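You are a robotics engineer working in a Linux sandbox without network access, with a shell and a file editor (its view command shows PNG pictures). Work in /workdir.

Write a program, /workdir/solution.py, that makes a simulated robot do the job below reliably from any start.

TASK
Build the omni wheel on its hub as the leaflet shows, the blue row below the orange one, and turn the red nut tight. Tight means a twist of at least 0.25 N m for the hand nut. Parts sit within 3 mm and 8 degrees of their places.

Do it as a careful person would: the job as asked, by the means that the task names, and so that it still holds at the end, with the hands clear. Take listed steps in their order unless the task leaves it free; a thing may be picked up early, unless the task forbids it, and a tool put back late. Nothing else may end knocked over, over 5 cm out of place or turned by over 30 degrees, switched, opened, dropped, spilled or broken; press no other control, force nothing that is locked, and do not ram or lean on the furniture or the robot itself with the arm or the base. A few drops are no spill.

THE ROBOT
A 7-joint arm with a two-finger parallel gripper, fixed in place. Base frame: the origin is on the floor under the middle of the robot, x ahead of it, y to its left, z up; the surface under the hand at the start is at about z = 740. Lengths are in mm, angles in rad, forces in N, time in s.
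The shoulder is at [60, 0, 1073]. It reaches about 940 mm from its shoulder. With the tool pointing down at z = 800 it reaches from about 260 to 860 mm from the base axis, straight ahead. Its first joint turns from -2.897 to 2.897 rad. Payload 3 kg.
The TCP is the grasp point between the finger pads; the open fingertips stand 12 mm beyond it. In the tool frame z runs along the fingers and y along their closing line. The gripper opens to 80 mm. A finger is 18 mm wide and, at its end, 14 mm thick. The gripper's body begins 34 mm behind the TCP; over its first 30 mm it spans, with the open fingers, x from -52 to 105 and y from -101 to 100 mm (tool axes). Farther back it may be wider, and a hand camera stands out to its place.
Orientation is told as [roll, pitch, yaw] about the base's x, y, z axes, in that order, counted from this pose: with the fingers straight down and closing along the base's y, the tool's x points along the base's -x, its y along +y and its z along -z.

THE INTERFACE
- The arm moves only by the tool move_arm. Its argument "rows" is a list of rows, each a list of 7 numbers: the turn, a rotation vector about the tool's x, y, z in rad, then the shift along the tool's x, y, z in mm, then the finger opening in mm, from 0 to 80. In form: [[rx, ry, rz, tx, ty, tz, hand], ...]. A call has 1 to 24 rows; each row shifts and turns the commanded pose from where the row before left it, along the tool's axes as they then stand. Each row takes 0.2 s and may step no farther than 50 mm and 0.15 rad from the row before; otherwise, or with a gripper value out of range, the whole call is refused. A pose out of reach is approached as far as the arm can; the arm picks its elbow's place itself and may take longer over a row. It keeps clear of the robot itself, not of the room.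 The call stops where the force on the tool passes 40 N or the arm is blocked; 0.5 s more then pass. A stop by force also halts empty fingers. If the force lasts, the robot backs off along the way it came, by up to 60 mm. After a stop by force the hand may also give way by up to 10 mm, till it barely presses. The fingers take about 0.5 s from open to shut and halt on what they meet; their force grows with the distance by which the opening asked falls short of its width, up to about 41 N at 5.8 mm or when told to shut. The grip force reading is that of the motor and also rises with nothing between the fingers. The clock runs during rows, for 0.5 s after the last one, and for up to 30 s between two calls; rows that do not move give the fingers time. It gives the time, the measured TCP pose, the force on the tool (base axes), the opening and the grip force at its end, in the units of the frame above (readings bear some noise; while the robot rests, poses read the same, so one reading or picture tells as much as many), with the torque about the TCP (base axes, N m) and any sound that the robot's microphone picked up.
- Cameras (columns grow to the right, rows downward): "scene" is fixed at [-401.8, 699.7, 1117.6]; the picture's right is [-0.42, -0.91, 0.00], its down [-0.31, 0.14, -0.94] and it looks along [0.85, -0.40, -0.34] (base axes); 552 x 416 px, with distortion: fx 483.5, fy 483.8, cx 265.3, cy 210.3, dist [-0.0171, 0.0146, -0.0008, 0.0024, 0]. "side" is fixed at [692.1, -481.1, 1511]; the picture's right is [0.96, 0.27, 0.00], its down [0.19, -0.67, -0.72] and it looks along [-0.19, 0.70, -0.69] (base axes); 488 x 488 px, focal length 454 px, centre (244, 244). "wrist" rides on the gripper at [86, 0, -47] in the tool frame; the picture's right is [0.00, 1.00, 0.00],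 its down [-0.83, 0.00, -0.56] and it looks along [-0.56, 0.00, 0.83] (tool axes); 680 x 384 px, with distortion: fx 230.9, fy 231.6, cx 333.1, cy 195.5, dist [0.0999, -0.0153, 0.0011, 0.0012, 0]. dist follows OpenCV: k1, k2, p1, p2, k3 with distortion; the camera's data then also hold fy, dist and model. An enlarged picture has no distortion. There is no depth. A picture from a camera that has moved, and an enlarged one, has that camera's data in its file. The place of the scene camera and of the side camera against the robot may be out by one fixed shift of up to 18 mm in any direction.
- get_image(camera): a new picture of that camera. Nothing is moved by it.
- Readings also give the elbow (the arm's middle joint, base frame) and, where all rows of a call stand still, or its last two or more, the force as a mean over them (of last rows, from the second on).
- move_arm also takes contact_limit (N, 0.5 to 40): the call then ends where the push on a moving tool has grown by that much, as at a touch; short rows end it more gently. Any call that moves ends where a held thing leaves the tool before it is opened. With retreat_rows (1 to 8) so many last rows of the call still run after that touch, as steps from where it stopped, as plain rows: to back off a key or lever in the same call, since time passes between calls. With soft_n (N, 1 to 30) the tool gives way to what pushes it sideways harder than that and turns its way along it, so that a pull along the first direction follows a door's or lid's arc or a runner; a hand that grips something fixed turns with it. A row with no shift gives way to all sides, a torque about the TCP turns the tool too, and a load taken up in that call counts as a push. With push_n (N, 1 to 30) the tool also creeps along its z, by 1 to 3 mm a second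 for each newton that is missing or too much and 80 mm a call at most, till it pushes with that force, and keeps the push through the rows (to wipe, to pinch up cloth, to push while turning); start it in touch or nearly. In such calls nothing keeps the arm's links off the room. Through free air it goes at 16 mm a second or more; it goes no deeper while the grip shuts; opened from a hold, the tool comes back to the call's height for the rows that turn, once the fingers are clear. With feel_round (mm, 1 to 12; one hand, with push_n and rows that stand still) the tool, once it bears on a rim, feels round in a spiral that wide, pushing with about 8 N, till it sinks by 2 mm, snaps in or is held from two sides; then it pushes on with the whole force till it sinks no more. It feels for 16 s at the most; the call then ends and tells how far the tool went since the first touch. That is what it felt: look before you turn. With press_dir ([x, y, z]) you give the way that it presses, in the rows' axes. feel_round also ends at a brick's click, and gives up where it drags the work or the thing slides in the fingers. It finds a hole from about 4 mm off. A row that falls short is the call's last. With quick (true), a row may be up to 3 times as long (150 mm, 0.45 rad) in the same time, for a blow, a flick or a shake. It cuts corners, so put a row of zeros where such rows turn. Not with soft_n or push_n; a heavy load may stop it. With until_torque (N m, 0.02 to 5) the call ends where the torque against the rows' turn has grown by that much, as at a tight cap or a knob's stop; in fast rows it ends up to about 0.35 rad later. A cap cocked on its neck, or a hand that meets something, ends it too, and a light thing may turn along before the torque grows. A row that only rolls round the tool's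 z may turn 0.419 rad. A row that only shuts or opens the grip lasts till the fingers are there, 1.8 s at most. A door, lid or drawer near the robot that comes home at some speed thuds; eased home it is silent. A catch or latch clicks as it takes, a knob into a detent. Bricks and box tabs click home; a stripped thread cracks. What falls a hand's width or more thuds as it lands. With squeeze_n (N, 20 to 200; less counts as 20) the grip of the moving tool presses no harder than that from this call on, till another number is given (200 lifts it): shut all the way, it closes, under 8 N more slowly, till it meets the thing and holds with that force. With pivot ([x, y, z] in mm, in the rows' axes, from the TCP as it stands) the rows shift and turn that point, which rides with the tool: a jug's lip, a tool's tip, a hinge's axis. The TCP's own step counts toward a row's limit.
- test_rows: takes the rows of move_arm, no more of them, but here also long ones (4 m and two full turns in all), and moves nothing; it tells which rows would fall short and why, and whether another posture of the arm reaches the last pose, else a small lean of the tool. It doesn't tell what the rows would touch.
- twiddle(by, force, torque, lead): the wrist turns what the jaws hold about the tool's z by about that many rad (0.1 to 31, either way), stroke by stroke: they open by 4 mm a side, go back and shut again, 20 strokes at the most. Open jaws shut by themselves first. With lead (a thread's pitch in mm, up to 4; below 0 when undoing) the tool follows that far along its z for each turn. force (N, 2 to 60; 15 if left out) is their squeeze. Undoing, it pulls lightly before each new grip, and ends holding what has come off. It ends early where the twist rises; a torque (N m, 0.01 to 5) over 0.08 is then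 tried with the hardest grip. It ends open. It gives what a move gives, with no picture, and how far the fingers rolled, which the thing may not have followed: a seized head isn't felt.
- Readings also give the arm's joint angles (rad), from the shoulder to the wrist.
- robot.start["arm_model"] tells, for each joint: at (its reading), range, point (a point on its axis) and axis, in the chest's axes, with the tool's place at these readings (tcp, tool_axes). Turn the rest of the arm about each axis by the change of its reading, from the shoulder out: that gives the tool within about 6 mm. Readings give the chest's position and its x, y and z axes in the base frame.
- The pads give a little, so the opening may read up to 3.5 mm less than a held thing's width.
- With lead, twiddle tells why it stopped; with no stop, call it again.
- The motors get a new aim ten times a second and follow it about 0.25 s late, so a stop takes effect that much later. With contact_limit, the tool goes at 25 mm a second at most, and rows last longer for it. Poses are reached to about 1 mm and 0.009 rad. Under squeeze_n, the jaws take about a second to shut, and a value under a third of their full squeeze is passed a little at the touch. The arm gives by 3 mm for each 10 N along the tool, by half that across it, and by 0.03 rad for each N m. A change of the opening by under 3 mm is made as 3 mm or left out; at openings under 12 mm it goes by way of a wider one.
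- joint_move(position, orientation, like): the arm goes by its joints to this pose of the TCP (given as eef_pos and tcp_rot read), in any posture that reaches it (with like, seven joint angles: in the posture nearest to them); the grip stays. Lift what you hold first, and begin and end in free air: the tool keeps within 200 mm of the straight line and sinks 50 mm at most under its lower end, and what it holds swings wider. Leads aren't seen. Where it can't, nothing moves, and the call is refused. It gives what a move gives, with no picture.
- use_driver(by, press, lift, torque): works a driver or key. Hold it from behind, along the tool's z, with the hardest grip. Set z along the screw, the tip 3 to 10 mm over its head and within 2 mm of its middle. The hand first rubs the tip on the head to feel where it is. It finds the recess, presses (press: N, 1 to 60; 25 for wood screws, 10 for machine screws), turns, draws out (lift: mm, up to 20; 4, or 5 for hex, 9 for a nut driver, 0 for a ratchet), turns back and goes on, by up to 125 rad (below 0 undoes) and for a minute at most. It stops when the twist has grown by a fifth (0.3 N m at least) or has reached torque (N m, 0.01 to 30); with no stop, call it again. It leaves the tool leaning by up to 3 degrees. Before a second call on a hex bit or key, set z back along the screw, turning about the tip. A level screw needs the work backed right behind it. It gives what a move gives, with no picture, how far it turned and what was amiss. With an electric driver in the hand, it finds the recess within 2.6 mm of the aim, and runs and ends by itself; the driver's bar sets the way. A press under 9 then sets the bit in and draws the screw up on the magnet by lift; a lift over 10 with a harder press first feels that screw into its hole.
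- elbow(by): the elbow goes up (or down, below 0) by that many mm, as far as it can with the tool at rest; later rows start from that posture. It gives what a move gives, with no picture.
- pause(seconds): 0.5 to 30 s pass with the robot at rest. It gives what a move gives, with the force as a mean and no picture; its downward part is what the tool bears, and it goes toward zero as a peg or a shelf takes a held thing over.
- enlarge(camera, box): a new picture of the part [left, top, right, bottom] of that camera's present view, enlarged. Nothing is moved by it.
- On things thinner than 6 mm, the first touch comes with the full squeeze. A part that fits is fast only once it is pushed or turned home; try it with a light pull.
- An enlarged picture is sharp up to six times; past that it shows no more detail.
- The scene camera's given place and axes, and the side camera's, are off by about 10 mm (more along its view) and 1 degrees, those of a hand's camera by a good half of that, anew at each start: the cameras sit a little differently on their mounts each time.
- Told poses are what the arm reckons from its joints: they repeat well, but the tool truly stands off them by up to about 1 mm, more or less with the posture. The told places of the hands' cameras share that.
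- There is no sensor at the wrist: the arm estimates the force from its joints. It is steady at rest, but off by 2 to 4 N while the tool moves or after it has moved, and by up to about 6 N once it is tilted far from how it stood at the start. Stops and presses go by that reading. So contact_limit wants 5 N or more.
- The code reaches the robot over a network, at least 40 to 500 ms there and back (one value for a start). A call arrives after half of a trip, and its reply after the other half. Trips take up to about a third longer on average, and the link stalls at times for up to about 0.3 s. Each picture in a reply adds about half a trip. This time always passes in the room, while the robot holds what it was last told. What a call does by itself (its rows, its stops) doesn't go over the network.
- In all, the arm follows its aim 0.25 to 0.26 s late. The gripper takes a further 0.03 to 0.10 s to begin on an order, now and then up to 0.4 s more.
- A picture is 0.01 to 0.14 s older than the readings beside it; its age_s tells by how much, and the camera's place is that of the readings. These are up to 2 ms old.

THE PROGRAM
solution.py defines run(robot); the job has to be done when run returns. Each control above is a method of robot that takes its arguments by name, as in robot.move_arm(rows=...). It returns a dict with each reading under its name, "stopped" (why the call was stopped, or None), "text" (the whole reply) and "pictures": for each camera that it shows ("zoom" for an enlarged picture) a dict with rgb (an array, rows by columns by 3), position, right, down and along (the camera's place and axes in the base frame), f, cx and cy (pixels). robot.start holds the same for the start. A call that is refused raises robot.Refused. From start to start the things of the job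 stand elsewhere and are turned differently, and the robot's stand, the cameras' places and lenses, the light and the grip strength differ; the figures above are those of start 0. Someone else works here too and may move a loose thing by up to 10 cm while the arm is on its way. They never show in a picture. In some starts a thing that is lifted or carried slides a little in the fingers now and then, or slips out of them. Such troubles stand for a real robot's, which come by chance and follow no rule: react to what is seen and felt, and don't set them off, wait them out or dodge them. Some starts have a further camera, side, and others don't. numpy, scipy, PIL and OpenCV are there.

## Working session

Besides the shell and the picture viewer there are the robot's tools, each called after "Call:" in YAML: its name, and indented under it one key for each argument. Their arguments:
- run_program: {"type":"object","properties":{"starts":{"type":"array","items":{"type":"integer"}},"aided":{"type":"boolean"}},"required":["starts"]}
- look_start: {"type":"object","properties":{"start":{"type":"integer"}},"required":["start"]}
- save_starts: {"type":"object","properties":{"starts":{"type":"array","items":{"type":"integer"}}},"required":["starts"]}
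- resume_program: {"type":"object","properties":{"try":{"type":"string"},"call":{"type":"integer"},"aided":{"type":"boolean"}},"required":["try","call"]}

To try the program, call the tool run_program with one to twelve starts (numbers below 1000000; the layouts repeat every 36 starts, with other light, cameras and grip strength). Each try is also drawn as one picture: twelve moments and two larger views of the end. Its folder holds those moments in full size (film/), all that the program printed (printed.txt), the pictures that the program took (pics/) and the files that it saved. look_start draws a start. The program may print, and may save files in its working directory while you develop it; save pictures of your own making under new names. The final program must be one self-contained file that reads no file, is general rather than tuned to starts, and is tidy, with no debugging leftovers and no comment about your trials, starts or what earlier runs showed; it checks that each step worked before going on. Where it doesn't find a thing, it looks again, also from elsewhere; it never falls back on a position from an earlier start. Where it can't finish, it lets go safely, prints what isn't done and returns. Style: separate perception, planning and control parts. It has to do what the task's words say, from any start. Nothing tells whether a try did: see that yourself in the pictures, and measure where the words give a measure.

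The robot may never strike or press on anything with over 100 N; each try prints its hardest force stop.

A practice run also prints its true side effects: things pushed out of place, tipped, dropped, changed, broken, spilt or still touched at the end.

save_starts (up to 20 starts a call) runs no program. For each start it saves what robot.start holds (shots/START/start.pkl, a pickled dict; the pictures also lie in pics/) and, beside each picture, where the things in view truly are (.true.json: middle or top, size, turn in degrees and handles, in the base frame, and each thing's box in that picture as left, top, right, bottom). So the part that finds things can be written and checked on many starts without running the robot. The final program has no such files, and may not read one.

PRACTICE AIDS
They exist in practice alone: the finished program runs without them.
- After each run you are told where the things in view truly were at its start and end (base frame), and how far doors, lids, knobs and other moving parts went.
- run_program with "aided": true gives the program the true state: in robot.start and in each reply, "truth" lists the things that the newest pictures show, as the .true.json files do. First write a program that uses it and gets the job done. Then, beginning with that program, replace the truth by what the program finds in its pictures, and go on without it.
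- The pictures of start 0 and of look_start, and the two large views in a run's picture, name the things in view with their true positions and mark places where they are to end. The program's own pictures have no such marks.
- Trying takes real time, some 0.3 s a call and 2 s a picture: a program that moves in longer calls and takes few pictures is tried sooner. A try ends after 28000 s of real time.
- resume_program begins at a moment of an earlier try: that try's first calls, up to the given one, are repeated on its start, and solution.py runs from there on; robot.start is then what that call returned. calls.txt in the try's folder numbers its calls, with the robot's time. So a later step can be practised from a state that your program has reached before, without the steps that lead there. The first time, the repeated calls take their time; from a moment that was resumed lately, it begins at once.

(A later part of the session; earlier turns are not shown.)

```bash
cd /workdir; ls -la . dev dev/src runs; cat dev/src/1_model.py
```

```text
.:
total 32
drwxr-xr-x  7 agent agent 4096 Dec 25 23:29 .
drwxr-xr-x 22 root  root  4096 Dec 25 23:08 ..
drwxr-xr-x  3 agent agent 4096 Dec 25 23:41 dev
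drwxr-xr-x  2 agent agent 4096 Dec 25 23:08 pics
drwxr-xr-x 14 agent agent 4096 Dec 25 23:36 runs
drwxr-xr-x 38 agent agent 4096 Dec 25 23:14 shots
-rw-r--r--  1 agent agent 3539 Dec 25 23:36 solution.py
drwxr-xr-x  3 agent agent 4096 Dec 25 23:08 start0

dev:
total 3376
drwxr-xr-x 3 agent agent    4096 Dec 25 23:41 .
drwxr-xr-x 7 agent agent    4096 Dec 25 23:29 ..
-rw-r--r-- 1 agent agent    1065 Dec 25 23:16 e1.py
-rw-r--r-- 1 agent agent    1382 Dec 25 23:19 e2.py
-rw-r--r-- 1 agent agent     434 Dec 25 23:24 e3.py
-rw-r--r-- 1 agent agent    1863 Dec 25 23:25 e4.py
-rw-r--r-- 1 agent agent    1668 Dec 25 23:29 e5.py
-rw-r--r-- 1 agent agent     713 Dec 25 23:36 e6.py
-rw-r--r-- 1 agent agent    3411 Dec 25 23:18 fit1.py
-rw-r--r-- 1 agent agent    3400 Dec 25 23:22 fit2.py
-rw-r--r-- 1 agent agent    2168 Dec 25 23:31 fit3.py
-rw-r--r-- 1 agent agent 1470737 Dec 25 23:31 m.png
-rw-r--r-- 1 agent agent 1899591 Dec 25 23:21 m2.png
-rw-r--r-- 1 agent agent     588 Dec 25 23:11 mont.py
-rw-r--r-- 1 agent agent     750 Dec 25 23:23 ortho.py
-rw-r--r-- 1 agent agent     778 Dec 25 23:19 rect.py
-rw-r--r-- 1 agent agent     751 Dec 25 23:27 show.py
drwxr-xr-x 2 agent agent    4096 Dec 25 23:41 src
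-rw-r--r-- 1 agent agent    1776 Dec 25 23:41 t1.py
-rw-r--r-- 1 agent agent    1788 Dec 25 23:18 vis0.py
-rw-r--r-- 1 agent agent     344 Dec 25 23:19 x004.npy
-rw-r--r-- 1 agent agent    2826 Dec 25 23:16 xlib.py

dev/src:
total 48
drwxr-xr-x 2 agent agent  4096 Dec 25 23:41 .
drwxr-xr-x 3 agent agent  4096 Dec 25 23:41 ..
-rw-r--r-- 1 agent agent 10684 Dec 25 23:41 1_model.py
-rw-r--r-- 1 agent agent 21294 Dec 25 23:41 2_perception.py
-rw-r--r-- 1 agent agent   433 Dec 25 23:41 3a_hand.py

runs:
total 56
drwxr-xr-x 14 agent agent 4096 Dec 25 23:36 .
drwxr-xr-x  7 agent agent 4096 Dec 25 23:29 ..
drwxr-xr-x  4 agent agent 4096 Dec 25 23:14 003_start0
drwxr-xr-x  4 agent agent 4096 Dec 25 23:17 004_start0
drwxr-xr-x  4 agent agent 4096 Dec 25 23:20 005_start0
drwxr-xr-x  4 agent agent 4096 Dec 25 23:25 006_start11
drwxr-xr-x  4 agent agent 4096 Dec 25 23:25 006_start16
drwxr-xr-x  4 agent agent 4096 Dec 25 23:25 006_start2
drwxr-xr-x  4 agent agent 4096 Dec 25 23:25 006_start25
drwxr-xr-x  4 agent agent 4096 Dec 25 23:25 006_start4
drwxr-xr-x  4 agent agent 4096 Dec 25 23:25 006_start7
drwxr-xr-x  4 agent agent 4096 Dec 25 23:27 007_start0
drwxr-xr-x  4 agent agent 4096 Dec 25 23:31 008_start0
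drwxr-xr-x  4 agent agent 4096 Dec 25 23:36 009_start16
"""Builds the omni wheel on its hub in the leaflet's order and turns the nut tight.

Blue carrier, six rollers, blue cover, orange carrier, six rollers, orange cover, red nut.
The file has five parts: the models of the things, perception, planning, control, and the job.
Lengths are in mm, angles in rad, and poses in the base frame unless said otherwise.
"""
import itertools
from dataclasses import dataclass, field

import cv2
import numpy as np
from scipy.optimize import least_squares
from scipy.spatial import ConvexHull
from scipy.spatial.transform import Rotation

# ======================================================================================
# Models: geometry, and the shapes of the things
# ======================================================================================

UP = np.array([0.0, 0.0, 1.0])
FINGERS_DOWN = np.diag([-1.0, 1.0, -1.0])
SECTOR = np.pi / 3
DEG = np.pi / 180

TABLE_GUESS = 740.0
PLATE_RADIUS = 74.8
CORE_WIDTH = 58.8                  # across the flats between a plate's spokes
NECK_RADIUS, NECK_WIDTH = 40.5, 13.5
SLOT_RADIUS, SLOT_SINK = 65.6, 2.7  # a seated roller's axis: from the hub, below the carrier's top
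ROLLER_RADIUS = 10.8
FLANGE_HEIGHT = 34.0               # over the table
HEX_LENGTH, SHAFT_LENGTH = 40.5, 63.3  # over the flange
THREAD_PITCH = 1.5
LEAFLET_WIDTH, LEAFLET_HEIGHT = 420.0, 270.0


def rot(axis, angle):
    """The matrix of a turn about "x", "y" or "z"."""
    i, j = {"x": (1, 2), "y": (2, 0), "z": (0, 1)}[axis]
    matrix = np.eye(3)
    matrix[i, i] = matrix[j, j] = np.cos(angle)
    matrix[j, i], matrix[i, j] = np.sin(angle), -np.sin(angle)
    return matrix


def from_rotvec(vector):
    return Rotation.from_rotvec(vector).as_matrix()


def to_rotvec(matrix):
    return Rotation.from_matrix(matrix).as_rotvec()


def unit(vectors):
    return vectors / np.maximum(np.linalg.norm(vectors, axis=-1, keepdims=True), 1e-9)


def wrap(angle, period=2 * np.pi):
    return (angle + period / 2) % period - period / 2


def flat_distance(a, b):
    return float(np.hypot(a[0] - b[0], a[1] - b[1]))


class Pose:
    """A place p and axes R (as columns)."""

    def __init__(self, p=(0, 0, 0), R=None):
        self.p = np.array(p, float)
        self.R = np.eye(3) if R is None else np.array(R, float)

    @classmethod
    def level(cls, x, y, z, yaw):
        return cls((x, y, z), rot("z", yaw))

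    def __matmul__(self, other):
        return Pose(self.apply(other.p), self.R @ other.R)

    def apply(self, points):
        return np.asarray(points) @ self.R.T + self.p

    def inv(self):
        return Pose(-self.R.T @ self.p, self.R.T)

    def raised(self, height):
        return Pose(self.p + height * UP, self.R)

    def along(self, x=0.0, y=0.0, z=0.0):
        return self @ Pose((x, y, z))

    def turned(self, axis, angle):
        return Pose(self.p, self.R @ rot(axis, angle))

    @property
    def yaw(self):
        return float(np.arctan2(self.R[1, 0], self.R[0, 0]))

    @property
    def tilt(self):
        return float(np.arccos(min(1.0, abs(self.R[2, 2]))))


def regular(count, radius, phase=0.0):
    angles = phase + np.arange(count) * 2 * np.pi / count
    return np.c_[np.cos(angles), np.sin(angles)] * np.reshape(radius, (-1, 1))


def hexagon(across_flats, phase=0.0):
    """A hexagon with a flat that faces the angle phase."""
    return regular(6, across_flats / np.sqrt(3), phase + SECTOR / 2)


def rectangle(half_x, half_y, y=0.0):
    return np.array([[1, -1], [1, 1], [-1, 1], [-1, -1]]) * [half_x, half_y] + [0.0, y]


def at_height(outline, z):
    return np.c_[outline, np.full(len(outline), z)]


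def extrude(outline, bottom, top):
    return np.vstack([at_height(outline, bottom), at_height(outline, top)])


def turn_outline(outline, angle):
    return outline @ rot("z", angle)[:2, :2].T


def spoke_from_half(half):
    """Completes a spoke's outline by mirroring it about the spoke's axis, 30 degrees from x."""
    mirrored = turn_outline(np.array(half) * [1, -1], SECTOR)
    return np.vstack([half, mirrored[::-1]])


class Solid:
    """A convex body, as the planes that bound it."""

    def __init__(self, corners, planes=None):
        self.corners = corners
        if planes is None:
            planes = np.unique(ConvexHull(corners).equations.round(4), axis=0)
        self.planes = planes
        self.low, self.high = corners.min(0), corners.max(0)

    def placed(self, pose):
        normals = self.planes[:, :3] @ pose.R.T
        return Solid(pose.apply(self.corners), np.c_[normals, self.planes[:, 3] - normals @ pose.p])

    def distance(self, points):
        """The least distance of the points from the body, below 0 inside; never too large."""
        return float((points @ self.planes[:, :3].T + self.planes[:, 3]).max(1).min())


class Prism:
    """A thing with a flat top and upright sides, its origin in the middle of its underside.

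    rings are the top's outlines, holes running clockwise; shade names the picture channel
    in which the top is brighter than what lies beside it.
    """

    def __init__(self, rings, height, shade, solids, period, wall=None, spacing=4.0):
        self.rings, self.height, self.shade, self.period = rings, height, shade, period
        self.solids = [Solid(corners) for corners in solids]
        self.wall = wall or height
        self.rest = 0.0
        self.radius = max(np.linalg.norm(ring, axis=1).max() for ring in rings)
        points, tangents = [], []
        for ring in rings:
            for a, b in zip(ring, np.roll(ring, -1, 0)):
                count = max(1, int(round(np.linalg.norm(b - a) / spacing)))
                points += [a + (b - a) * (i + 0.5) / count for i in range(count)]
                tangents += [unit(b - a)] * count
        self.points = at_height(np.array(points), height)
        self.tangents = at_height(np.array(tangents), 0.0)
        self.outward = np.cross(self.tangents, UP)
        self.cloud = np.vstack([self.points, self.points * [1, 1, 0]])

    def contour(self, eye):
        """Edge points, tangents, outward normals, and how wide the side below each shows."""
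        facing = (unit(eye - self.points) * self.outward).sum(1)
        return self.points, self.tangents, self.outward, self.wall * np.maximum(facing, 0)


class Barrel:
    """A roller, its origin in its middle and its axle along x."""

    shade, period, rest, height, radius = "dark", np.pi, ROLLER_RADIUS, 0.0, 25.0

    def __init__(self):
        stations = np.r_[-19.0, np.linspace(-18, 18, 13), 19.0]
        radii = np.r_[8.0, 10.95 - 2.1 * (stations[1:-1] / 18) ** 2, 8.0]
        self.skin = self._revolve(stations, radii, 60)
        self.rings = [np.vstack([np.c_[stations, -radii], np.c_[stations, radii][::-1]])]
        body = self._revolve(stations[::7], radii[::7] + [1.3, 0, 1.3], 8)
        axle = self._revolve([-25, 25], [2, 2], 4)
        self.solids = [Solid(body), Solid(axle)]
        self.cloud = np.vstack([self._revolve(stations, radii, 12), axle])

    @staticmethod
    def _revolve(stations, radii, count):
        return np.vstack([np.c_[np.full(count, s), regular(count, r)]
                          for s, r in zip(stations, radii)])

    def contour(self, eye, count=90):
        """The outline as it is seen from eye; see Prism.contour."""
        sight = unit(-eye)
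        right = unit(np.cross(sight, [0.1, 0.99, 0.1] if abs(sight[1]) < 0.8 else UP))
        rays = self.skin - eye
        flat = np.c_[rays @ right, rays @ np.cross(sight, right)] / (rays @ sight)[:, None]
        order = cv2.convexHull((flat * 1000).astype(np.float32), returnPoints=False).ravel()
        order = np.r_[order, order[0]]
        run = np.r_[0, np.cumsum(np.linalg.norm(np.diff(flat[order], axis=0), axis=1))]
        marks = (np.arange(count) + 0.5) * run[-1] / count
        piece = np.searchsorted(run, marks) - 1
        a, b = self.skin[order[piece]], self.skin[order[piece + 1]]
        points = a + (b - a) * ((marks - run[piece]) / np.diff(run)[piece])[:, None]
        outward = unit(np.cross(b - a, points - eye))
        outward *= np.sign((outward * points).sum(1, keepdims=True))
        return points, unit(b - a), outward, np.zeros(count)


def plate(colour, slotted):
    """A carrier or cover. Its x axis runs through a gap; hole_phase is where its hole has a flat."""
    side = [(29.4, 9.25), (47.8, 20.0)]
    slot = [(63.1, 20.0), (63.1, 26.0), (68.1, 26.0), (68.1, 20.0)]
    rim = [(72.0, 20.0), (70.4, 26.0), (64.85, 37.3)]
    spoke = spoke_from_half(side + slot * slotted + rim)
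    height, hole_phase = (13.6 if slotted else 8.6), (0.0 if colour == "blue" else SECTOR / 2)
    pieces = [hexagon(CORE_WIDTH)] + [turn_outline(spoke_from_half(half), k * SECTOR)
                                      for half in (side, side[1:] + rim) for k in range(6)]
    rings = [np.vstack([turn_outline(spoke, k * SECTOR) for k in range(6)]),
             hexagon(24.5, hole_phase)[::-1]]
    shape = Prism(rings, height, colour, [extrude(p, 0, height) for p in pieces], SECTOR)
    shape.hole_phase = hole_phase
    return shape


ROLLER = Barrel()
CARRIER = {colour: plate(colour, True) for colour in ("blue", "orange")}
COVER = {colour: plate(colour, False) for colour in ("blue", "orange")}
NUT = Prism([regular(48, 20.6 + 0.7 * np.cos(np.arange(48) * np.pi / 2)), regular(32, 10.3)[::-1]],
            16.0, "red", [extrude(regular(12, 21.4), 0, 16)], np.pi / 6)
HUB = Prism([hexagon(44.5)], 0.0, "bright",
            [extrude(hexagon(24.2), 0, HEX_LENGTH + 5), extrude(regular(10, 10.3), 0, SHAFT_LENGTH),
             extrude(regular(12, 33.0), -FLANGE_HEIGHT, 0)], SECTOR, wall=0.1, spacing=2.0)
HUB_BASE = Prism([rectangle(44.5, 59.5)], 6.0, "dark", [extrude(rectangle(45, 60), 0, 6.5)], np.pi)
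RAILS = [rectangle(96, 2, y) for y in (-90, -45, -22.5, 22.5, 45, 90)]
RACK = Prism(RAILS, 21.5, "bright", [extrude(rail, 0, 21.5) for rail in RAILS]
             + [extrude(rectangle(96, 96), 0, 4)], np.pi, wall=17.0, spacing=8.0)


@dataclass(eq=False)
class Thing:
    """Something that was seen: its shape, its pose and how well the two fit the picture."""
    shape: object
    pose: Pose
    quality: float = 0.0
    view: object = None

    def solids(self):
        return [solid.placed(self.pose) for solid in self.shape.solids]


@dataclass
class Scene:
    """All that is known of the bench."""
    table: float = TABLE_GUESS
    leaflet: Solid = None
    rack: Thing = None
    base: Thing = None
    hub: Thing = None
    loose: list = field(default_factory=list)
    mounted: list = field(default_factory=list)
    landmarks: list = field(default_factory=list)   # points known to lie on the table
```

```bash
cd /workdir; cat dev/src/2_perception.py; cat dev/src/3a_hand.py
```

```text
# ======================================================================================
# Perception: from the wrist camera's pictures to the poses of things
# ======================================================================================

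def ramp(values, zero, one):
    return np.clip((values - zero) / (one - zero), 0, 1)


def sample(image, pixels):
    pixels = np.clip(pixels, -1e4, 1e4).astype(np.float32)
    flat = pixels.reshape(pixels.shape[0], -1, 2)
    values = cv2.remap(image, flat[..., 0], flat[..., 1], cv2.INTER_LINEAR,
                       borderMode=cv2.BORDER_REPLICATE)
    return values.reshape(pixels.shape[:-1] + image.shape[2:])


def told_frame(picture):
    axes = np.array([picture["right"], picture["down"], picture["along"]], float).T
    return Pose(picture["position"], Rotation.from_matrix(axes).as_matrix())


def project(lens, points):
    """Pixels of points in the camera's frame; points outside its view land outside the picture."""
    x, y = np.moveaxis(points[..., :2] / np.maximum(points[..., 2:], 1e-3), -1, 0)
    k1, k2, p1, p2 = lens.get("dist", np.zeros(4))[:4]
    r2 = np.minimum(x * x + y * y, 4.0)
    gain = 1 + k1 * r2 + k2 * r2 * r2
    x, y = np.clip(x, -20, 20), np.clip(y, -20, 20)
    u = x * gain + 2 * p1 * x * y + p2 * (r2 + 2 * x * x)
    v = y * gain + p1 * (r2 + 2 * y * y) + 2 * p2 * x * y
    return np.stack([u * lens["f"] + lens["cx"], v * lens.get("fy", lens["f"]) + lens["cy"]], -1)


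class Camera:
    """The wrist camera: its lens, its told mount, the error of that, and the table's colour."""

    def __init__(self, picture, tool):
        self.lens = picture
        self.told_mount = tool.inv() @ told_frame(picture)
        self.error = Pose()
        self.table_colour = np.median(picture["rgb"].reshape(-1, 3), 0)

    @property
    def mount(self):
        return self.told_mount @ self.error

    def box_around(self, tool, points):
        """The part of the picture that shows the points, or None if it shows too little of them."""
        height, width = self.lens["rgb"].shape[:2]
        pixels = project(self.lens, (tool @ self.mount).inv().apply(points))
        low = np.maximum(pixels.min(0), 0)
        high = np.minimum(pixels.max(0), [width, height])
        return None if (high - low).min() < 16 else [int(v) for v in (*low, *high)]


class View:
    """One picture with its geometry, and its colours as multiples of the table's colour."""

    def __init__(self, camera, picture, opening):
        self.camera, self.picture, self.opening = camera, picture, opening
        self.told = told_frame(picture)
        self.tool = self.told @ camera.told_mount.inv()
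        self.refresh()

    def refresh(self):
        """Takes over the camera's present calibration."""
        self.frame = self.told @ self.camera.error
        self.eye = self.frame.p
        self.colour = (self.picture["rgb"] / self.camera.table_colour).astype(np.float32)
        self._channels = {}
        self.clear = np.ones(self.colour.shape[:2], np.float32)
        self.clear[[0, 1, -2, -1]] = self.clear[:, [0, 1, -2, -1]] = 0
        for low, high in finger_boxes(self.opening):
            corners = np.array(list(itertools.product(*zip(low - 1.0, high + 1.0))))
            self.blank(self.clear, self.tool.apply(corners))

    def project(self, points):
        return project(self.picture, self.frame.inv().apply(points))

    def rays(self, pixels):
        lens = self.picture
        matrix = np.array([[lens["f"], 0, lens["cx"]], [0, lens.get("fy", lens["f"]), lens["cy"]],
                           [0, 0, 1]], float)
        flat = cv2.undistortPoints(np.array(pixels, float)[:, None], matrix,
                                   np.array(lens.get("dist", np.zeros(5)), float))
        return unit(at_height(flat[:, 0], 1.0) @ self.frame.R.T)

    def blank(self, mask, corners):
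        """Zeroes the mask where the convex body with these corners shows."""
        steps = np.linspace(0, 1, 7)[:, None, None, None]
        points = (corners[:, None] * steps + corners * (1 - steps)).reshape(-1, 3)
        points = self.frame.inv().apply(points)
        points = points[points[:, 2] > 0.15 * np.linalg.norm(points, axis=1)]
        if len(points) > 2:
            hull = cv2.convexHull(project(self.picture, points).round().astype(np.int32))
            cv2.fillConvexPoly(mask, hull, 0)

    def shows(self, points):
        return sample(self.clear, self.project(points)) > 0.99

    def channel(self, shade, blur):
        if (shade, blur) not in self._channels:
            r, g, b = np.moveaxis(self.colour, -1, 0)
            image = {"blue": lambda: (b - r) / 1.5, "orange": lambda: r - (g + b) / 2,
                     "red": lambda: r - g, "bright": lambda: (r + g + b) / 4,
                     "dark": lambda: -np.sqrt((r + g + b) / 1.5)}[shade]()
            self._channels[shade, blur] = cv2.GaussianBlur(image, (0, 0), blur)
        return self._channels[shade, blur]


# ---- Exact poses: a shape's outline is laid on the edges in the pictures ----

def trace(shape, pose, view):
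    """The outline's points, pixels, normals in the picture and pixel motion per mm along these."""
    local, tangents, outward, side = shape.contour(pose.inv().apply(view.eye))
    points = pose.apply(local)
    pixels = view.project(points)
    jacobian = np.stack([view.project(points + 0.01 * e) - pixels for e in np.eye(3)], -1) / 0.01
    run = np.einsum("nij,nj->ni", jacobian, tangents @ pose.R.T)
    normals = unit(run[:, ::-1] * [1, -1])
    slope = np.einsum("ni,nij->nj", normals, jacobian)
    sign = np.sign((slope * (outward @ pose.R.T)).sum(1, keepdims=True))
    keep = (sample(view.clear, pixels) > 0.99) & (sign[:, 0] != 0)
    return local[keep], pixels[keep], (normals * sign)[keep], (slope * sign)[keep], side[keep]


def edge_strength(view, shade, pixels, normals, width):
    """By how much the channel falls across the pixels, along the normals."""
    width = 2 ** (round(2 * np.log2(max(width, 1.0))) / 2)
    image = view.channel(shade, width / 1.5)
    return sample(image, pixels - width * normals) - sample(image, pixels + width * normals)


@dataclass
class Matches:
    """Outline points (shape's frame), each with the plane of sight in which its edge was seen."""
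    points: np.ndarray
    normals: np.ndarray
    offsets: np.ndarray
    sought: int
    pixel: float

    def misses(self, pose):
        return (pose.apply(self.points) * self.normals).sum(1) - self.offsets


def match_edges(shape, pose, view, reach):
    """Seeks the edge for each outline point, up to reach mm to either side."""
    local, pixels, normals, slope, side = trace(shape, pose, view)
    scale = np.linalg.norm(slope, axis=1)
    pixel = 1 / np.median(scale) if len(scale) else 1.0
    reach = max(reach, 2.5 * pixel)
    keep = (side < 0.8 * pixel) | (side > 1.2 * reach)    # else the side's foot could be mistaken
    if keep.sum() < 8:
        return Matches(np.zeros((0, 3)), np.zeros((0, 3)), np.zeros(0), 0, pixel)
    local, pixels, normals, slope, scale = (a[keep] for a in (local, pixels, normals, slope, scale))
    steps = np.linspace(-1, 1, 25)
    track = pixels[:, None] + steps[:, None] * reach / pixel * normals[:, None]
    strength = edge_strength(view, shape.shade, track, normals[:, None], reach / pixel / 4)
    best = 1 + np.argmax((strength * (1 - 0.4 * steps ** 2))[:, 1:-1], 1)
    rows = np.arange(len(best))
    before, peak, after = (strength[rows, best + i] for i in (-1, 0, 1))
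    fine = np.clip(0.5 * (before - after) / np.minimum(before - 2 * peak + after, -1e-9), -1, 1)
    shift = (steps[best] + fine / 12) * reach / pixel / scale
    found = (peak > 0.04) & (peak > 1.25 * strength.min(1)) & (np.abs(fine) < 1)
    found &= sample(view.clear, track[rows, best]) > 0.99
    planes = unit(slope)
    offsets = (pose.apply(local) * planes).sum(1) + shift
    return Matches(local[found], planes[found], offsets[found], len(best), pixel)


def fit_pose(shape, guess, views, spread, reaches=(2.5, 1.2, 0.6), start=None):
    """Fits the shape to the views. spread: how far the pose may be from guess, in guess's axes."""
    pose, prior = start or guess, np.kron(np.eye(2), guess.R.T) / np.reshape(spread, (6, 1))
    for reach in reaches:
        matches = [match_edges(shape, pose, view, reach) for view in views]
        for _ in range(5):
            normal = prior.T @ prior
            pull = normal @ np.r_[pose.p - guess.p, to_rotvec(pose.R @ guess.R.T)]
            for match in matches:
                miss = match.misses(pose)
                weight = 1 / (1 + (miss / max(reach / 2.5, match.pixel)) ** 2) ** 2
                weight *= 40 / max(match.sought, 40) / max(0.08, 0.4 * match.pixel) ** 2
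                rows = np.c_[match.normals, np.cross(match.points @ pose.R.T, match.normals)]
                normal = normal + rows.T @ (rows * weight[:, None])
                pull = pull + rows.T @ (miss * weight)
            step = -np.linalg.solve(normal, pull)
            pose = Pose(pose.p + step[:3], from_rotvec(step[3:]) @ pose.R)
    quality = min((np.abs(m.misses(pose)) < max(0.45, 0.8 * m.pixel)).sum() / max(m.sought, 20)
                  for m in matches)
    return Thing(shape, pose, float(quality), views[-1])


def search_pose(shape, guess, view, spans, step):
    """The pose, on a grid of shifts and turns up to spans (guess's axes), with the best contrast."""
    local, _, normals, slope, _ = trace(shape, guess, view)
    if len(local) < 8:
        return guess
    thin = max(1, len(local) // 70)
    local, normals = local[::thin], normals[::thin]
    sizes = np.r_[[step] * 3, [step / shape.radius] * 3]
    counts = np.ceil(np.array(spans) / sizes).astype(int)
    grid = np.array(list(itertools.product(*(range(-n, n + 1) for n in counts)))) * sizes
    turns = from_rotvec(grid[:, 3:])
    pixels = view.project(guess.apply(np.einsum("kij,nj->kni", turns, local) + grid[:, None, :3]))
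    width = 0.8 * step * np.median(np.linalg.norm(slope, axis=1))
    strength = np.clip(edge_strength(view, shape.shade, pixels, normals, width), -0.1, 0.45)
    best = np.argmax((strength * sample(view.clear, pixels)).mean(1))
    return guess @ Pose(grid[best, :3], turns[best])


def on_table(shift=10.0, lift=0.5, turn=0.3):
    """The spread of a thing that lies flat."""
    return shift, shift, lift, 0.002, 0.002, turn


ANY_ROLLER_POSE = 10.0, 10.0, 5.0, 0.01, 0.15, 0.3


def upright(roller_pose, up=UP):
    """The same roller, rolled about its axle until its z axis is nearest to up."""
    axle = roller_pose.R[:, 0]
    side = unit(np.cross(up, axle))
    return Pose(roller_pose.p, np.c_[axle, side, np.cross(axle, side)])


def has_slots(thing):
    """Whether a plate is darker where a carrier has its slots than on the top beside them."""
    def brightness(spot):
        points = thing.pose.apply(at_height(np.vstack(
            [turn_outline(np.array([spot, (spot[0], -spot[1])]), k * SECTOR) for k in range(6)]),
            thing.shape.height))
        values = sample(thing.view.channel("bright", 0.7), thing.view.project(points))
        return np.where(thing.view.shows(points), values, np.nan)

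    ratios = brightness((65.6, 23.5)) / brightness((63.5, 30.0))
    ratios = ratios[np.isfinite(ratios)]
    return len(ratios) > 0 and np.median(np.abs(np.log(ratios))) > 0.13


def calibrate(camera, shape, sightings):
    """Finds the error of the camera's mount from several sightings of one plate; gives its pose."""
    sets = []
    for thing in sightings:
        match = match_edges(shape, thing.pose, thing.view, 0.6)
        good = np.abs(match.misses(thing.pose)) < max(0.45, match.pixel)
        sets.append((thing.view.told, match.points[good], match.normals[good] @ thing.view.frame.R))

    def unpack(x):
        return Pose(x[:3], from_rotvec(x[3:6])), Pose(x[6:9], rot("z", x[9]) @ from_rotvec([*x[10:], 0]))

    def misses(x):
        error, pose = unpack(x)
        seen = [(((told @ error).inv() @ pose).apply(points) * normals).sum(1)
                * np.sqrt(10 / len(points)) / 0.3 for told, points, normals in sets]
        return np.concatenate(seen + [x[:3] / 10, x[3:6] / 0.02, x[10:] / 0.001])

    first = sightings[0].pose
    result = least_squares(misses, np.r_[np.zeros(6), first.p, first.yaw, 0, 0], x_scale="jac")
    camera.error, pose = unpack(result.x)
    return pose, 0.3 * np.sqrt(2 * result.cost / (10 * len(sets)))


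def table_colour(views, plates):
    """The median colour of the table round the plates."""
    colours = []
    for view, thing in itertools.product(views, plates):
        ring = thing.pose.apply(at_height(regular(40, PLATE_RADIUS + 30), 0.0))
        colours += list(sample(view.picture["rgb"], view.project(ring))[view.shows(ring)])
    return np.median(colours, 0)


# ---- Rough places: outlines are matched to a map of colours, drawn as from above ----

def evidence(view, what):
    """How much each pixel looks like the material, from 0 to 1."""
    r, g, b = np.moveaxis(cv2.GaussianBlur(view.colour, (0, 0), 0.8) + 0.02, -1, 0)
    cold, warm = (b - r) / (b + r), (r - g) / (r + g)
    if what == "blue":
        return ramp(cold, 0.28, 0.42) * ramp((b - g) / (b + g), 0.16, 0.26)
    if what == "orange":
        return ramp(warm, 0.12, 0.22) * ramp(b / g, 1.05, 0.85)
    if what == "red":
        return ramp(warm, 0.25, 0.38) * ramp(b / g, 0.7, 0.9)
    if what == "black":
        return ramp(np.maximum(np.maximum(r, g), b), 0.52, 0.26)
    neutral = ramp(cold, 0.36, 0.28) * ramp(warm, -0.16, -0.1)
    if what == "charcoal":
        return ramp((r + g + b) / 3, 0.68, 0.5) * ramp(cold, -0.02, 0.04) * neutral
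    return ramp(cold, 0.05, 0.11) * neutral * ramp(g, 0.3, 0.45)    # light grey


def match_outline(view, scene, what, rings, z, period, least, cell=2.0, band=8.0, hidden=()):
    """Level poses, best first, at which the outline is filled with the material and rimmed by none."""
    radius = np.linalg.norm(rings[0], axis=1).max()
    span = np.arange(-1.6, 1.6, cell / (view.eye[2] - z)) * (view.eye[2] - z)
    points = np.dstack([*np.meshgrid(span + view.eye[0], span + view.eye[1]),
                        np.full((len(span),) * 2, z)])
    pixels = view.project(points)
    clear = view.clear.copy()
    for solid in list(hidden) + [scene.leaflet] * (scene.leaflet is not None):
        view.blank(clear, solid.corners)
    valid = sample(clear, pixels) * (np.linalg.norm(points - view.eye, axis=2) < 2 * (view.eye[2] - z))
    rows, columns = np.flatnonzero(valid.any(1)), np.flatnonzero(valid.any(0))
    if len(rows) < 5 or len(columns) < 5:
        return []
    crop = np.s_[rows[0]:rows[-1] + 1, columns[0]:columns[-1] + 1]
    points, valid = points[crop], valid[crop].astype(np.float32)
    image = sample(evidence(view, what), pixels[crop])
    filled, empty = image * valid, (1 - image) * valid + 0.5 * (1 - valid)
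    half = int((radius + band) / cell) + 3
    angles = np.linspace(0, period, max(1, int(period * radius / cell / 2.5)), endpoint=False)
    scores = []
    for angle in angles:
        inside = np.zeros((2 * half + 1,) * 2, np.uint8)
        cv2.fillPoly(inside, [np.int32((turn_outline(ring, angle) / cell + half) * 16)
                              for ring in rings], 1, shift=4)
        away = cv2.distanceTransform(1 - inside, cv2.DIST_L2, 3) * cell
        rim = ((away > 1.2 * cell) & (away <= band + cell)).astype(np.float32)
        core = cv2.erode(inside, np.ones((3, 3), np.uint8)).astype(np.float32)
        scores.append(cv2.filter2D(filled, -1, core / core.sum(), borderType=cv2.BORDER_CONSTANT)
                      * cv2.filter2D(empty, -1, rim / rim.sum(), borderType=cv2.BORDER_CONSTANT))
    score, turn = np.max(scores, 0), np.argmax(scores, 0)
    found = []
    while score.max() > least and len(found) < 25:
        spot = np.unravel_index(np.argmax(score), score.shape)
        found.append((float(score[spot]), Pose(points[spot], rot("z", angles[turn[spot]]))))
        score[np.linalg.norm(points - points[spot], axis=2) < 0.85 * radius] = 0
    return found


def spot_plates(view, scene, colour):
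    """The plates of one colour that lie on the table, all taken for covers."""
    shape = COVER[colour]
    return [Thing(shape, Pose(pose.p * [1, 1, 0] + scene.table * UP, pose.R), score, view)
            for score, pose in match_outline(view, scene, colour, shape.rings, scene.table + 9,
                                             SECTOR, 0.45, cell=3.0, band=14.0)]


def spot_nuts(view, scene):
    return [Thing(NUT, Pose(pose.p * [1, 1, 0] + scene.table * UP, pose.R), score, view)
            for score, pose in match_outline(view, scene, "red", NUT.rings[:1], scene.table + 12,
                                             0.1, 0.45)]


def spot_rollers(view, scene):
    found = []
    hidden = scene.hub.solids() if scene.hub else []
    for _, pose in match_outline(view, scene, "black", ROLLER.rings, scene.table + ROLLER.rest + 1,
                                 np.pi, 0.33, band=6.0, hidden=hidden):
        fits = [fit_pose(ROLLER, pose, [view], (10, 10, 2, 0.01, 0.05, 0.5), (4, 2.5, 1.5, 0.8),
                         start=pose.turned("z", turn)) for turn in (0, -0.5, 0.5)]
        best = max(fits, key=lambda thing: thing.quality)
        if best.quality > 0.5 and abs(best.pose.p[2] - pose.p[2] - 4) < 14:
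            found.append(best)
    return distinct(found, 15)


def spot_bases(views, scene):
    rings = HUB_BASE.rings + [regular(12, 26.0)]
    return distinct([Thing(HUB_BASE, pose.raised(-6), score, view) for view in views
                     for score, pose in match_outline(view, scene, "charcoal", rings, scene.table + 6,
                                                      np.pi, 0.35, cell=3.0, band=15.0)], 50)


def spot_rack(views, scene):
    found = distinct([Thing(RACK, pose.raised(-8), score, view) for view in views
                      for score, pose in match_outline(view, scene, "grey", [rectangle(97, 97)],
                                                       scene.table + 8, np.pi / 2, 0.45, cell=4.0,
                                                       band=25.0)], 100)
    if not found:
        return None
    view, pose = found[0].view, found[0].pose
    return max((fit_rack(pose.turned("z", turn), view, 8.0) for turn in (0, np.pi / 2)),
               key=lambda thing: thing.quality)


def fit_rack(guess, view, span):
    start = search_pose(RACK, guess, view, (0, span, 0, 0, 0, span / 100), 2.0)
    return fit_pose(RACK, guess, [view], on_table(4.0, 0.5, 0.1), (1.5, 1.0), start)


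def distinct(things, distance):
    """The best of each group of things that lie within distance of each other."""
    kept = []
    for thing in sorted(things, key=lambda thing: -thing.quality):
        if all(flat_distance(thing.pose.p, other.pose.p) > distance for other in kept):
            kept.append(thing)
    return kept


def find_leaflet(views, table):
    """The leaning leaflet and the room behind it, from points of its print seen in several views."""
    sift, features, points = cv2.SIFT_create(contrastThreshold=0.02), [], []
    for view in views:
        grey = cv2.resize(cv2.cvtColor(view.picture["rgb"], cv2.COLOR_RGB2GRAY), None, fx=2, fy=2,
                          interpolation=cv2.INTER_CUBIC)
        marks, codes = sift.detectAndCompute(grey, cv2.resize(np.uint8(view.clear), None, fx=2, fy=2))
        if len(marks) > 1:
            features.append((view.eye, view.rays([np.array(m.pt) / 2 - 0.25 for m in marks]), codes))
    for (eye_a, rays_a, codes_a), (eye_b, rays_b, codes_b) in itertools.combinations(features, 2):
        for best, second in cv2.BFMatcher().knnMatch(codes_a, codes_b, k=2):
            a, b = rays_a[best.queryIdx], rays_b[best.trainIdx]
            if best.distance < 0.8 * second.distance and a @ b < 0.985:
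                s, t = np.linalg.lstsq(np.c_[a, -b], eye_b - eye_a, rcond=None)[0]
                if min(s, t) > 150 and np.linalg.norm(eye_a + s * a - eye_b - t * b) < 8:
                    points.append((eye_a + s * a + eye_b + t * b) / 2)
    points = np.array([p for p in points if table + 25 < p[2] < table + 300]).reshape(-1, 3)
    if len(points) < 12:
        return None
    triples = points[np.random.default_rng(0).integers(len(points), size=(600, 3))]
    normals = unit(np.cross(triples[:, 1] - triples[:, 0], triples[:, 2] - triples[:, 0]))
    near = np.abs(normals @ points.T - (normals * triples[:, 0]).sum(1)[:, None]) < 5
    near &= (np.abs(np.abs(normals[:, 2:]) - 0.5) < 0.25)
    board = points[near[np.argmax(near.sum(1))]]
    if len(board) < 12:
        return None
    middle = board.mean(0)
    normal = np.linalg.svd(board - middle, full_matrices=False)[2][2]
    normal *= np.sign(normal[2])
    across = unit(np.cross(UP, normal))
    slope = np.cross(normal, across)
    slope /= slope[2]
    left, right = np.percentile((board - middle) @ across, [2, 98])
    ends = min(left, right - LEAFLET_WIDTH), max(right, left + LEAFLET_WIDTH)
    foot = middle - slope * (middle[2] - table)
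    profile = [foot, foot + slope * LEAFLET_HEIGHT, foot + slope * LEAFLET_HEIGHT * [1.1, 1.1, 0]]
    return Solid(np.array([corner + end * across for corner in profile for end in ends]))
def finger_boxes(opening):
    """The fingers' tips and roots as pairs of opposite corners, in the tool's frame."""
    boxes = []
    for side in (1, -1):
        for inner, outer, half, back, front in ((0, 14, 9, -10, 12), (2, 26, 10.5, -34, -10)):
            ys = sorted(side * (opening / 2 + y) for y in (inner, outer))
            boxes.append((np.array([-half, ys[0], back]), np.array([half, ys[1], front])))
    return boxes
```

```bash
cd /workdir; cat dev/t1.py; cat dev/xlib.py; cat dev/show.py
```

```text
import pickle,json,time,sys
exec(''.join(open('dev/src/'+f).read() for f in('1_model.py','2_perception.py','3a_hand.py')))
np.set_printoptions(linewidth=200,suppress=True,precision=1)
for s in (2,4,7,11,16,25):
    st=pickle.load(open(f'shots/{s}/start.pkl','rb'));L=pickle.load(open(f'runs/006_start{s}/log.pkl','rb'))
    T=json.load(open(f'shots/{s}/pics/000_wrist.true.json'))['things']
    cam=Camera(st['pictures']['wrist'],Pose(st['eef_pos'],Rotation.from_euler('xyz',st['tcp_rot']).as_matrix()@FINGERS_DOWN))
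    V=[View(cam,e['pic'],80) for e in L];sc=Scene();t=time.time()
    sc.leaflet=find_leaflet(V,740)
    print(s,'leaflet',None if sc.leaflet is None else sc.leaflet.corners[[0,1,2]].ravel(),round(time.time()-t,1))
    P=[p for c in('blue','orange') for p in distinct([p for v in V for p in spot_plates(v,sc,c)],60)]
    cam.table_colour=table_colour(V,P);[v.refresh() for v in V]
    def err(th,name):
        d=[(flat_distance(th.pose.p,t['centre']),t) for t in T if name in t['name']];d,t=min(d,key=lambda a:a[0])
        return f"{th.quality:.2f}/{d:.0f}"+(f"/{np.degrees(wrap(th.pose.yaw-np.radians(t['yaw']),np.pi)):.0f}" if name=='roller' else '')
    print(' plates',[err(p,'ed c' if 0 else ' c') for p in P],round(time.time()-t,1))
    B=spot_bases(V,sc);print(' base',[(b.pose.p[:2],round(b.pose.yaw/DEG),round(b.quality,2)) for b in B])
    k=spot_rack(V,sc);print(' rack',k.pose.p,round(k.pose.yaw/DEG,1),round(k.quality,2),round(time.time()-t,1))
    print(' nut',[(b.pose.p[:2],round(b.quality,2)) for b in distinct([p for v in V for p in spot_nuts(v,sc)],30)])
    sc.hub=Thing(HUB,B[0].pose.raised(34))
    R=distinct([p for v in V for p in spot_rollers(v,sc)],20);print(' rollers',len(R),*[err(p,'roller') for p in R],round(time.time()-t,1))
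import numpy as np, pickle
from scipy.spatial.transform import Rotation as Rot
R0=np.diag([-1.,1,-1])
def Rz(a): return Rot.from_euler('z',a).as_matrix()
def Ry(a): return Rot.from_euler('y',a).as_matrix()
def Rx(a): return Rot.from_euler('x',a).as_matrix()
class X:
    def __init__(s,robot):
        s.robot=robot; s.r=robot.start; s.gap=s.r['finger_gap']; s.log=[]
    def pose(s):
        return np.array(s.r['eef_pos'],float), Rot.from_euler('xyz',s.r['tcp_rot']).as_matrix()@R0
    def rows(s,p,R,gap,step=45,astep=0.14):
        p0,Ra=s.pose()
        rv=Rot.from_matrix(Ra.T@R).as_rotvec()
        n=int(max(1,np.ceil(np.linalg.norm(p-p0)/step),np.ceil(np.linalg.norm(rv)/astep)))
        rows=[];Rc=Ra
        for i in range(n):
            rows.append([*map(float,rv/n),*map(float,Rc.T@(p-p0)/n),float(gap)])
            Rc=Rc@Rot.from_rotvec(rv/n).as_matrix()
        return rows
    def go(s,p,R=None,gap=None,step=45,extra=0,**k):
        p=np.array(p,float)
        if R is None: R=s.pose()[1]
        if gap is not None: s.gap=gap
        rows=s.rows(p,R,s.gap,step)+[[0,0,0,0,0,0,float(s.gap)]]*extra
        for i in range(0,len(rows),24):
            s.r=s.robot.move_arm(rows=rows[i:i+24],**k)
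        q,Q=s.pose()
        print('go',np.round(p,1),'err',np.round(q-p,2),np.round(Rot.from_matrix(Q@R.T).as_rotvec(),4),s.r['stopped'],'F',s.r['ft_force'],'gap',s.r['finger_gap'],s.r['grip_force'],'t',s.r['t'])
        return s.r
    def grip(s,g,n=1,**k):
        s.gap=g
        s.r=s.robot.move_arm(rows=[[0,0,0,0,0,0,float(g)]]*n,**k)
        print('grip',g,s.r['eef_pos'],s.r['finger_gap'],s.r['grip_force'],s.r['ft_force'],s.r['stopped'])
    def keep(s,r,tag):
        for c,p in r['pictures'].items():
            s.log.append(dict(tag=tag,cam=c,pic=p,state={k:v for k,v in s.r.items() if k not in('pictures',)}))
    def img(s,cam='wrist',tag=''):
        r=s.robot.get_image(camera=cam); s.keep(r,tag); return r
    def zoom(s,box,cam='wrist',tag=''):
        r=s.robot.enlarge(camera=cam,box=[int(b) for b in box]); s.keep(r,tag); return r
    def zoom_at(s,P,rad,cam='wrist',tag=''):
        c=dict(s.robot.start['pictures'][cam]) if 'pictures' in s.robot.start and cam in s.robot.start['pictures'] else s.cams[cam]
        if cam=='wrist':
            p,R=s.pose(); C=p+R@np.array([86,0,-47.]); A=np.array([R@[0,1,0],R@[-0.827,0,-0.5626],R@[-0.5626,0,0.827]])
        else:
            C=c['position'];A=np.array([c['right'],c['down'],c['along']])
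        q=A@(np.array(P)-C); x=q[:2]/q[2]
        k=c.get('dist',[0,0]); r2=x@x; x=x*(1+k[0]*r2+k[1]*r2*r2)
        u=x*c['f']+[c['cx'],c['cy']]; h=rad*c['f']/q[2]
        H,W=c['rgb'].shape[:2]
        return s.zoom([max(0,u[0]-h),max(0,u[1]-h),min(W,u[0]+h),min(H,u[1]+h)],cam,tag)
    def save(s):
        pickle.dump(s.log,open('log.pkl','wb'))
import sys,pickle,cv2,numpy as np
def tile(ims,cols,out,sc=1):
    ims=[cv2.resize(i,None,fx=sc,fy=sc,interpolation=cv2.INTER_AREA) for i in ims]
    h=max(i.shape[0] for i in ims);w=max(i.shape[1] for i in ims)
    A=np.zeros((h*((len(ims)+cols-1)//cols),w*cols,3),np.uint8)
    for k,i in enumerate(ims): A[k//cols*h:k//cols*h+i.shape[0],k%cols*w:k%cols*w+i.shape[1]]=i
    cv2.imwrite(out,A)
if __name__=='__main__':
    L=pickle.load(open(sys.argv[1]+'/log.pkl','rb'))
    ids=eval(sys.argv[4]) if len(sys.argv)>4 else range(len(L))
    ims=[]
    for i in ids:
        im=L[i]['pic']['rgb'][...,::-1].copy();cv2.putText(im,f"{i} {L[i]['tag']}",(5,22),0,.8,(0,255,0),2);ims.append(im)
    tile(ims,int(sys.argv[2]),'dev/m.png',float(sys.argv[3]))
```

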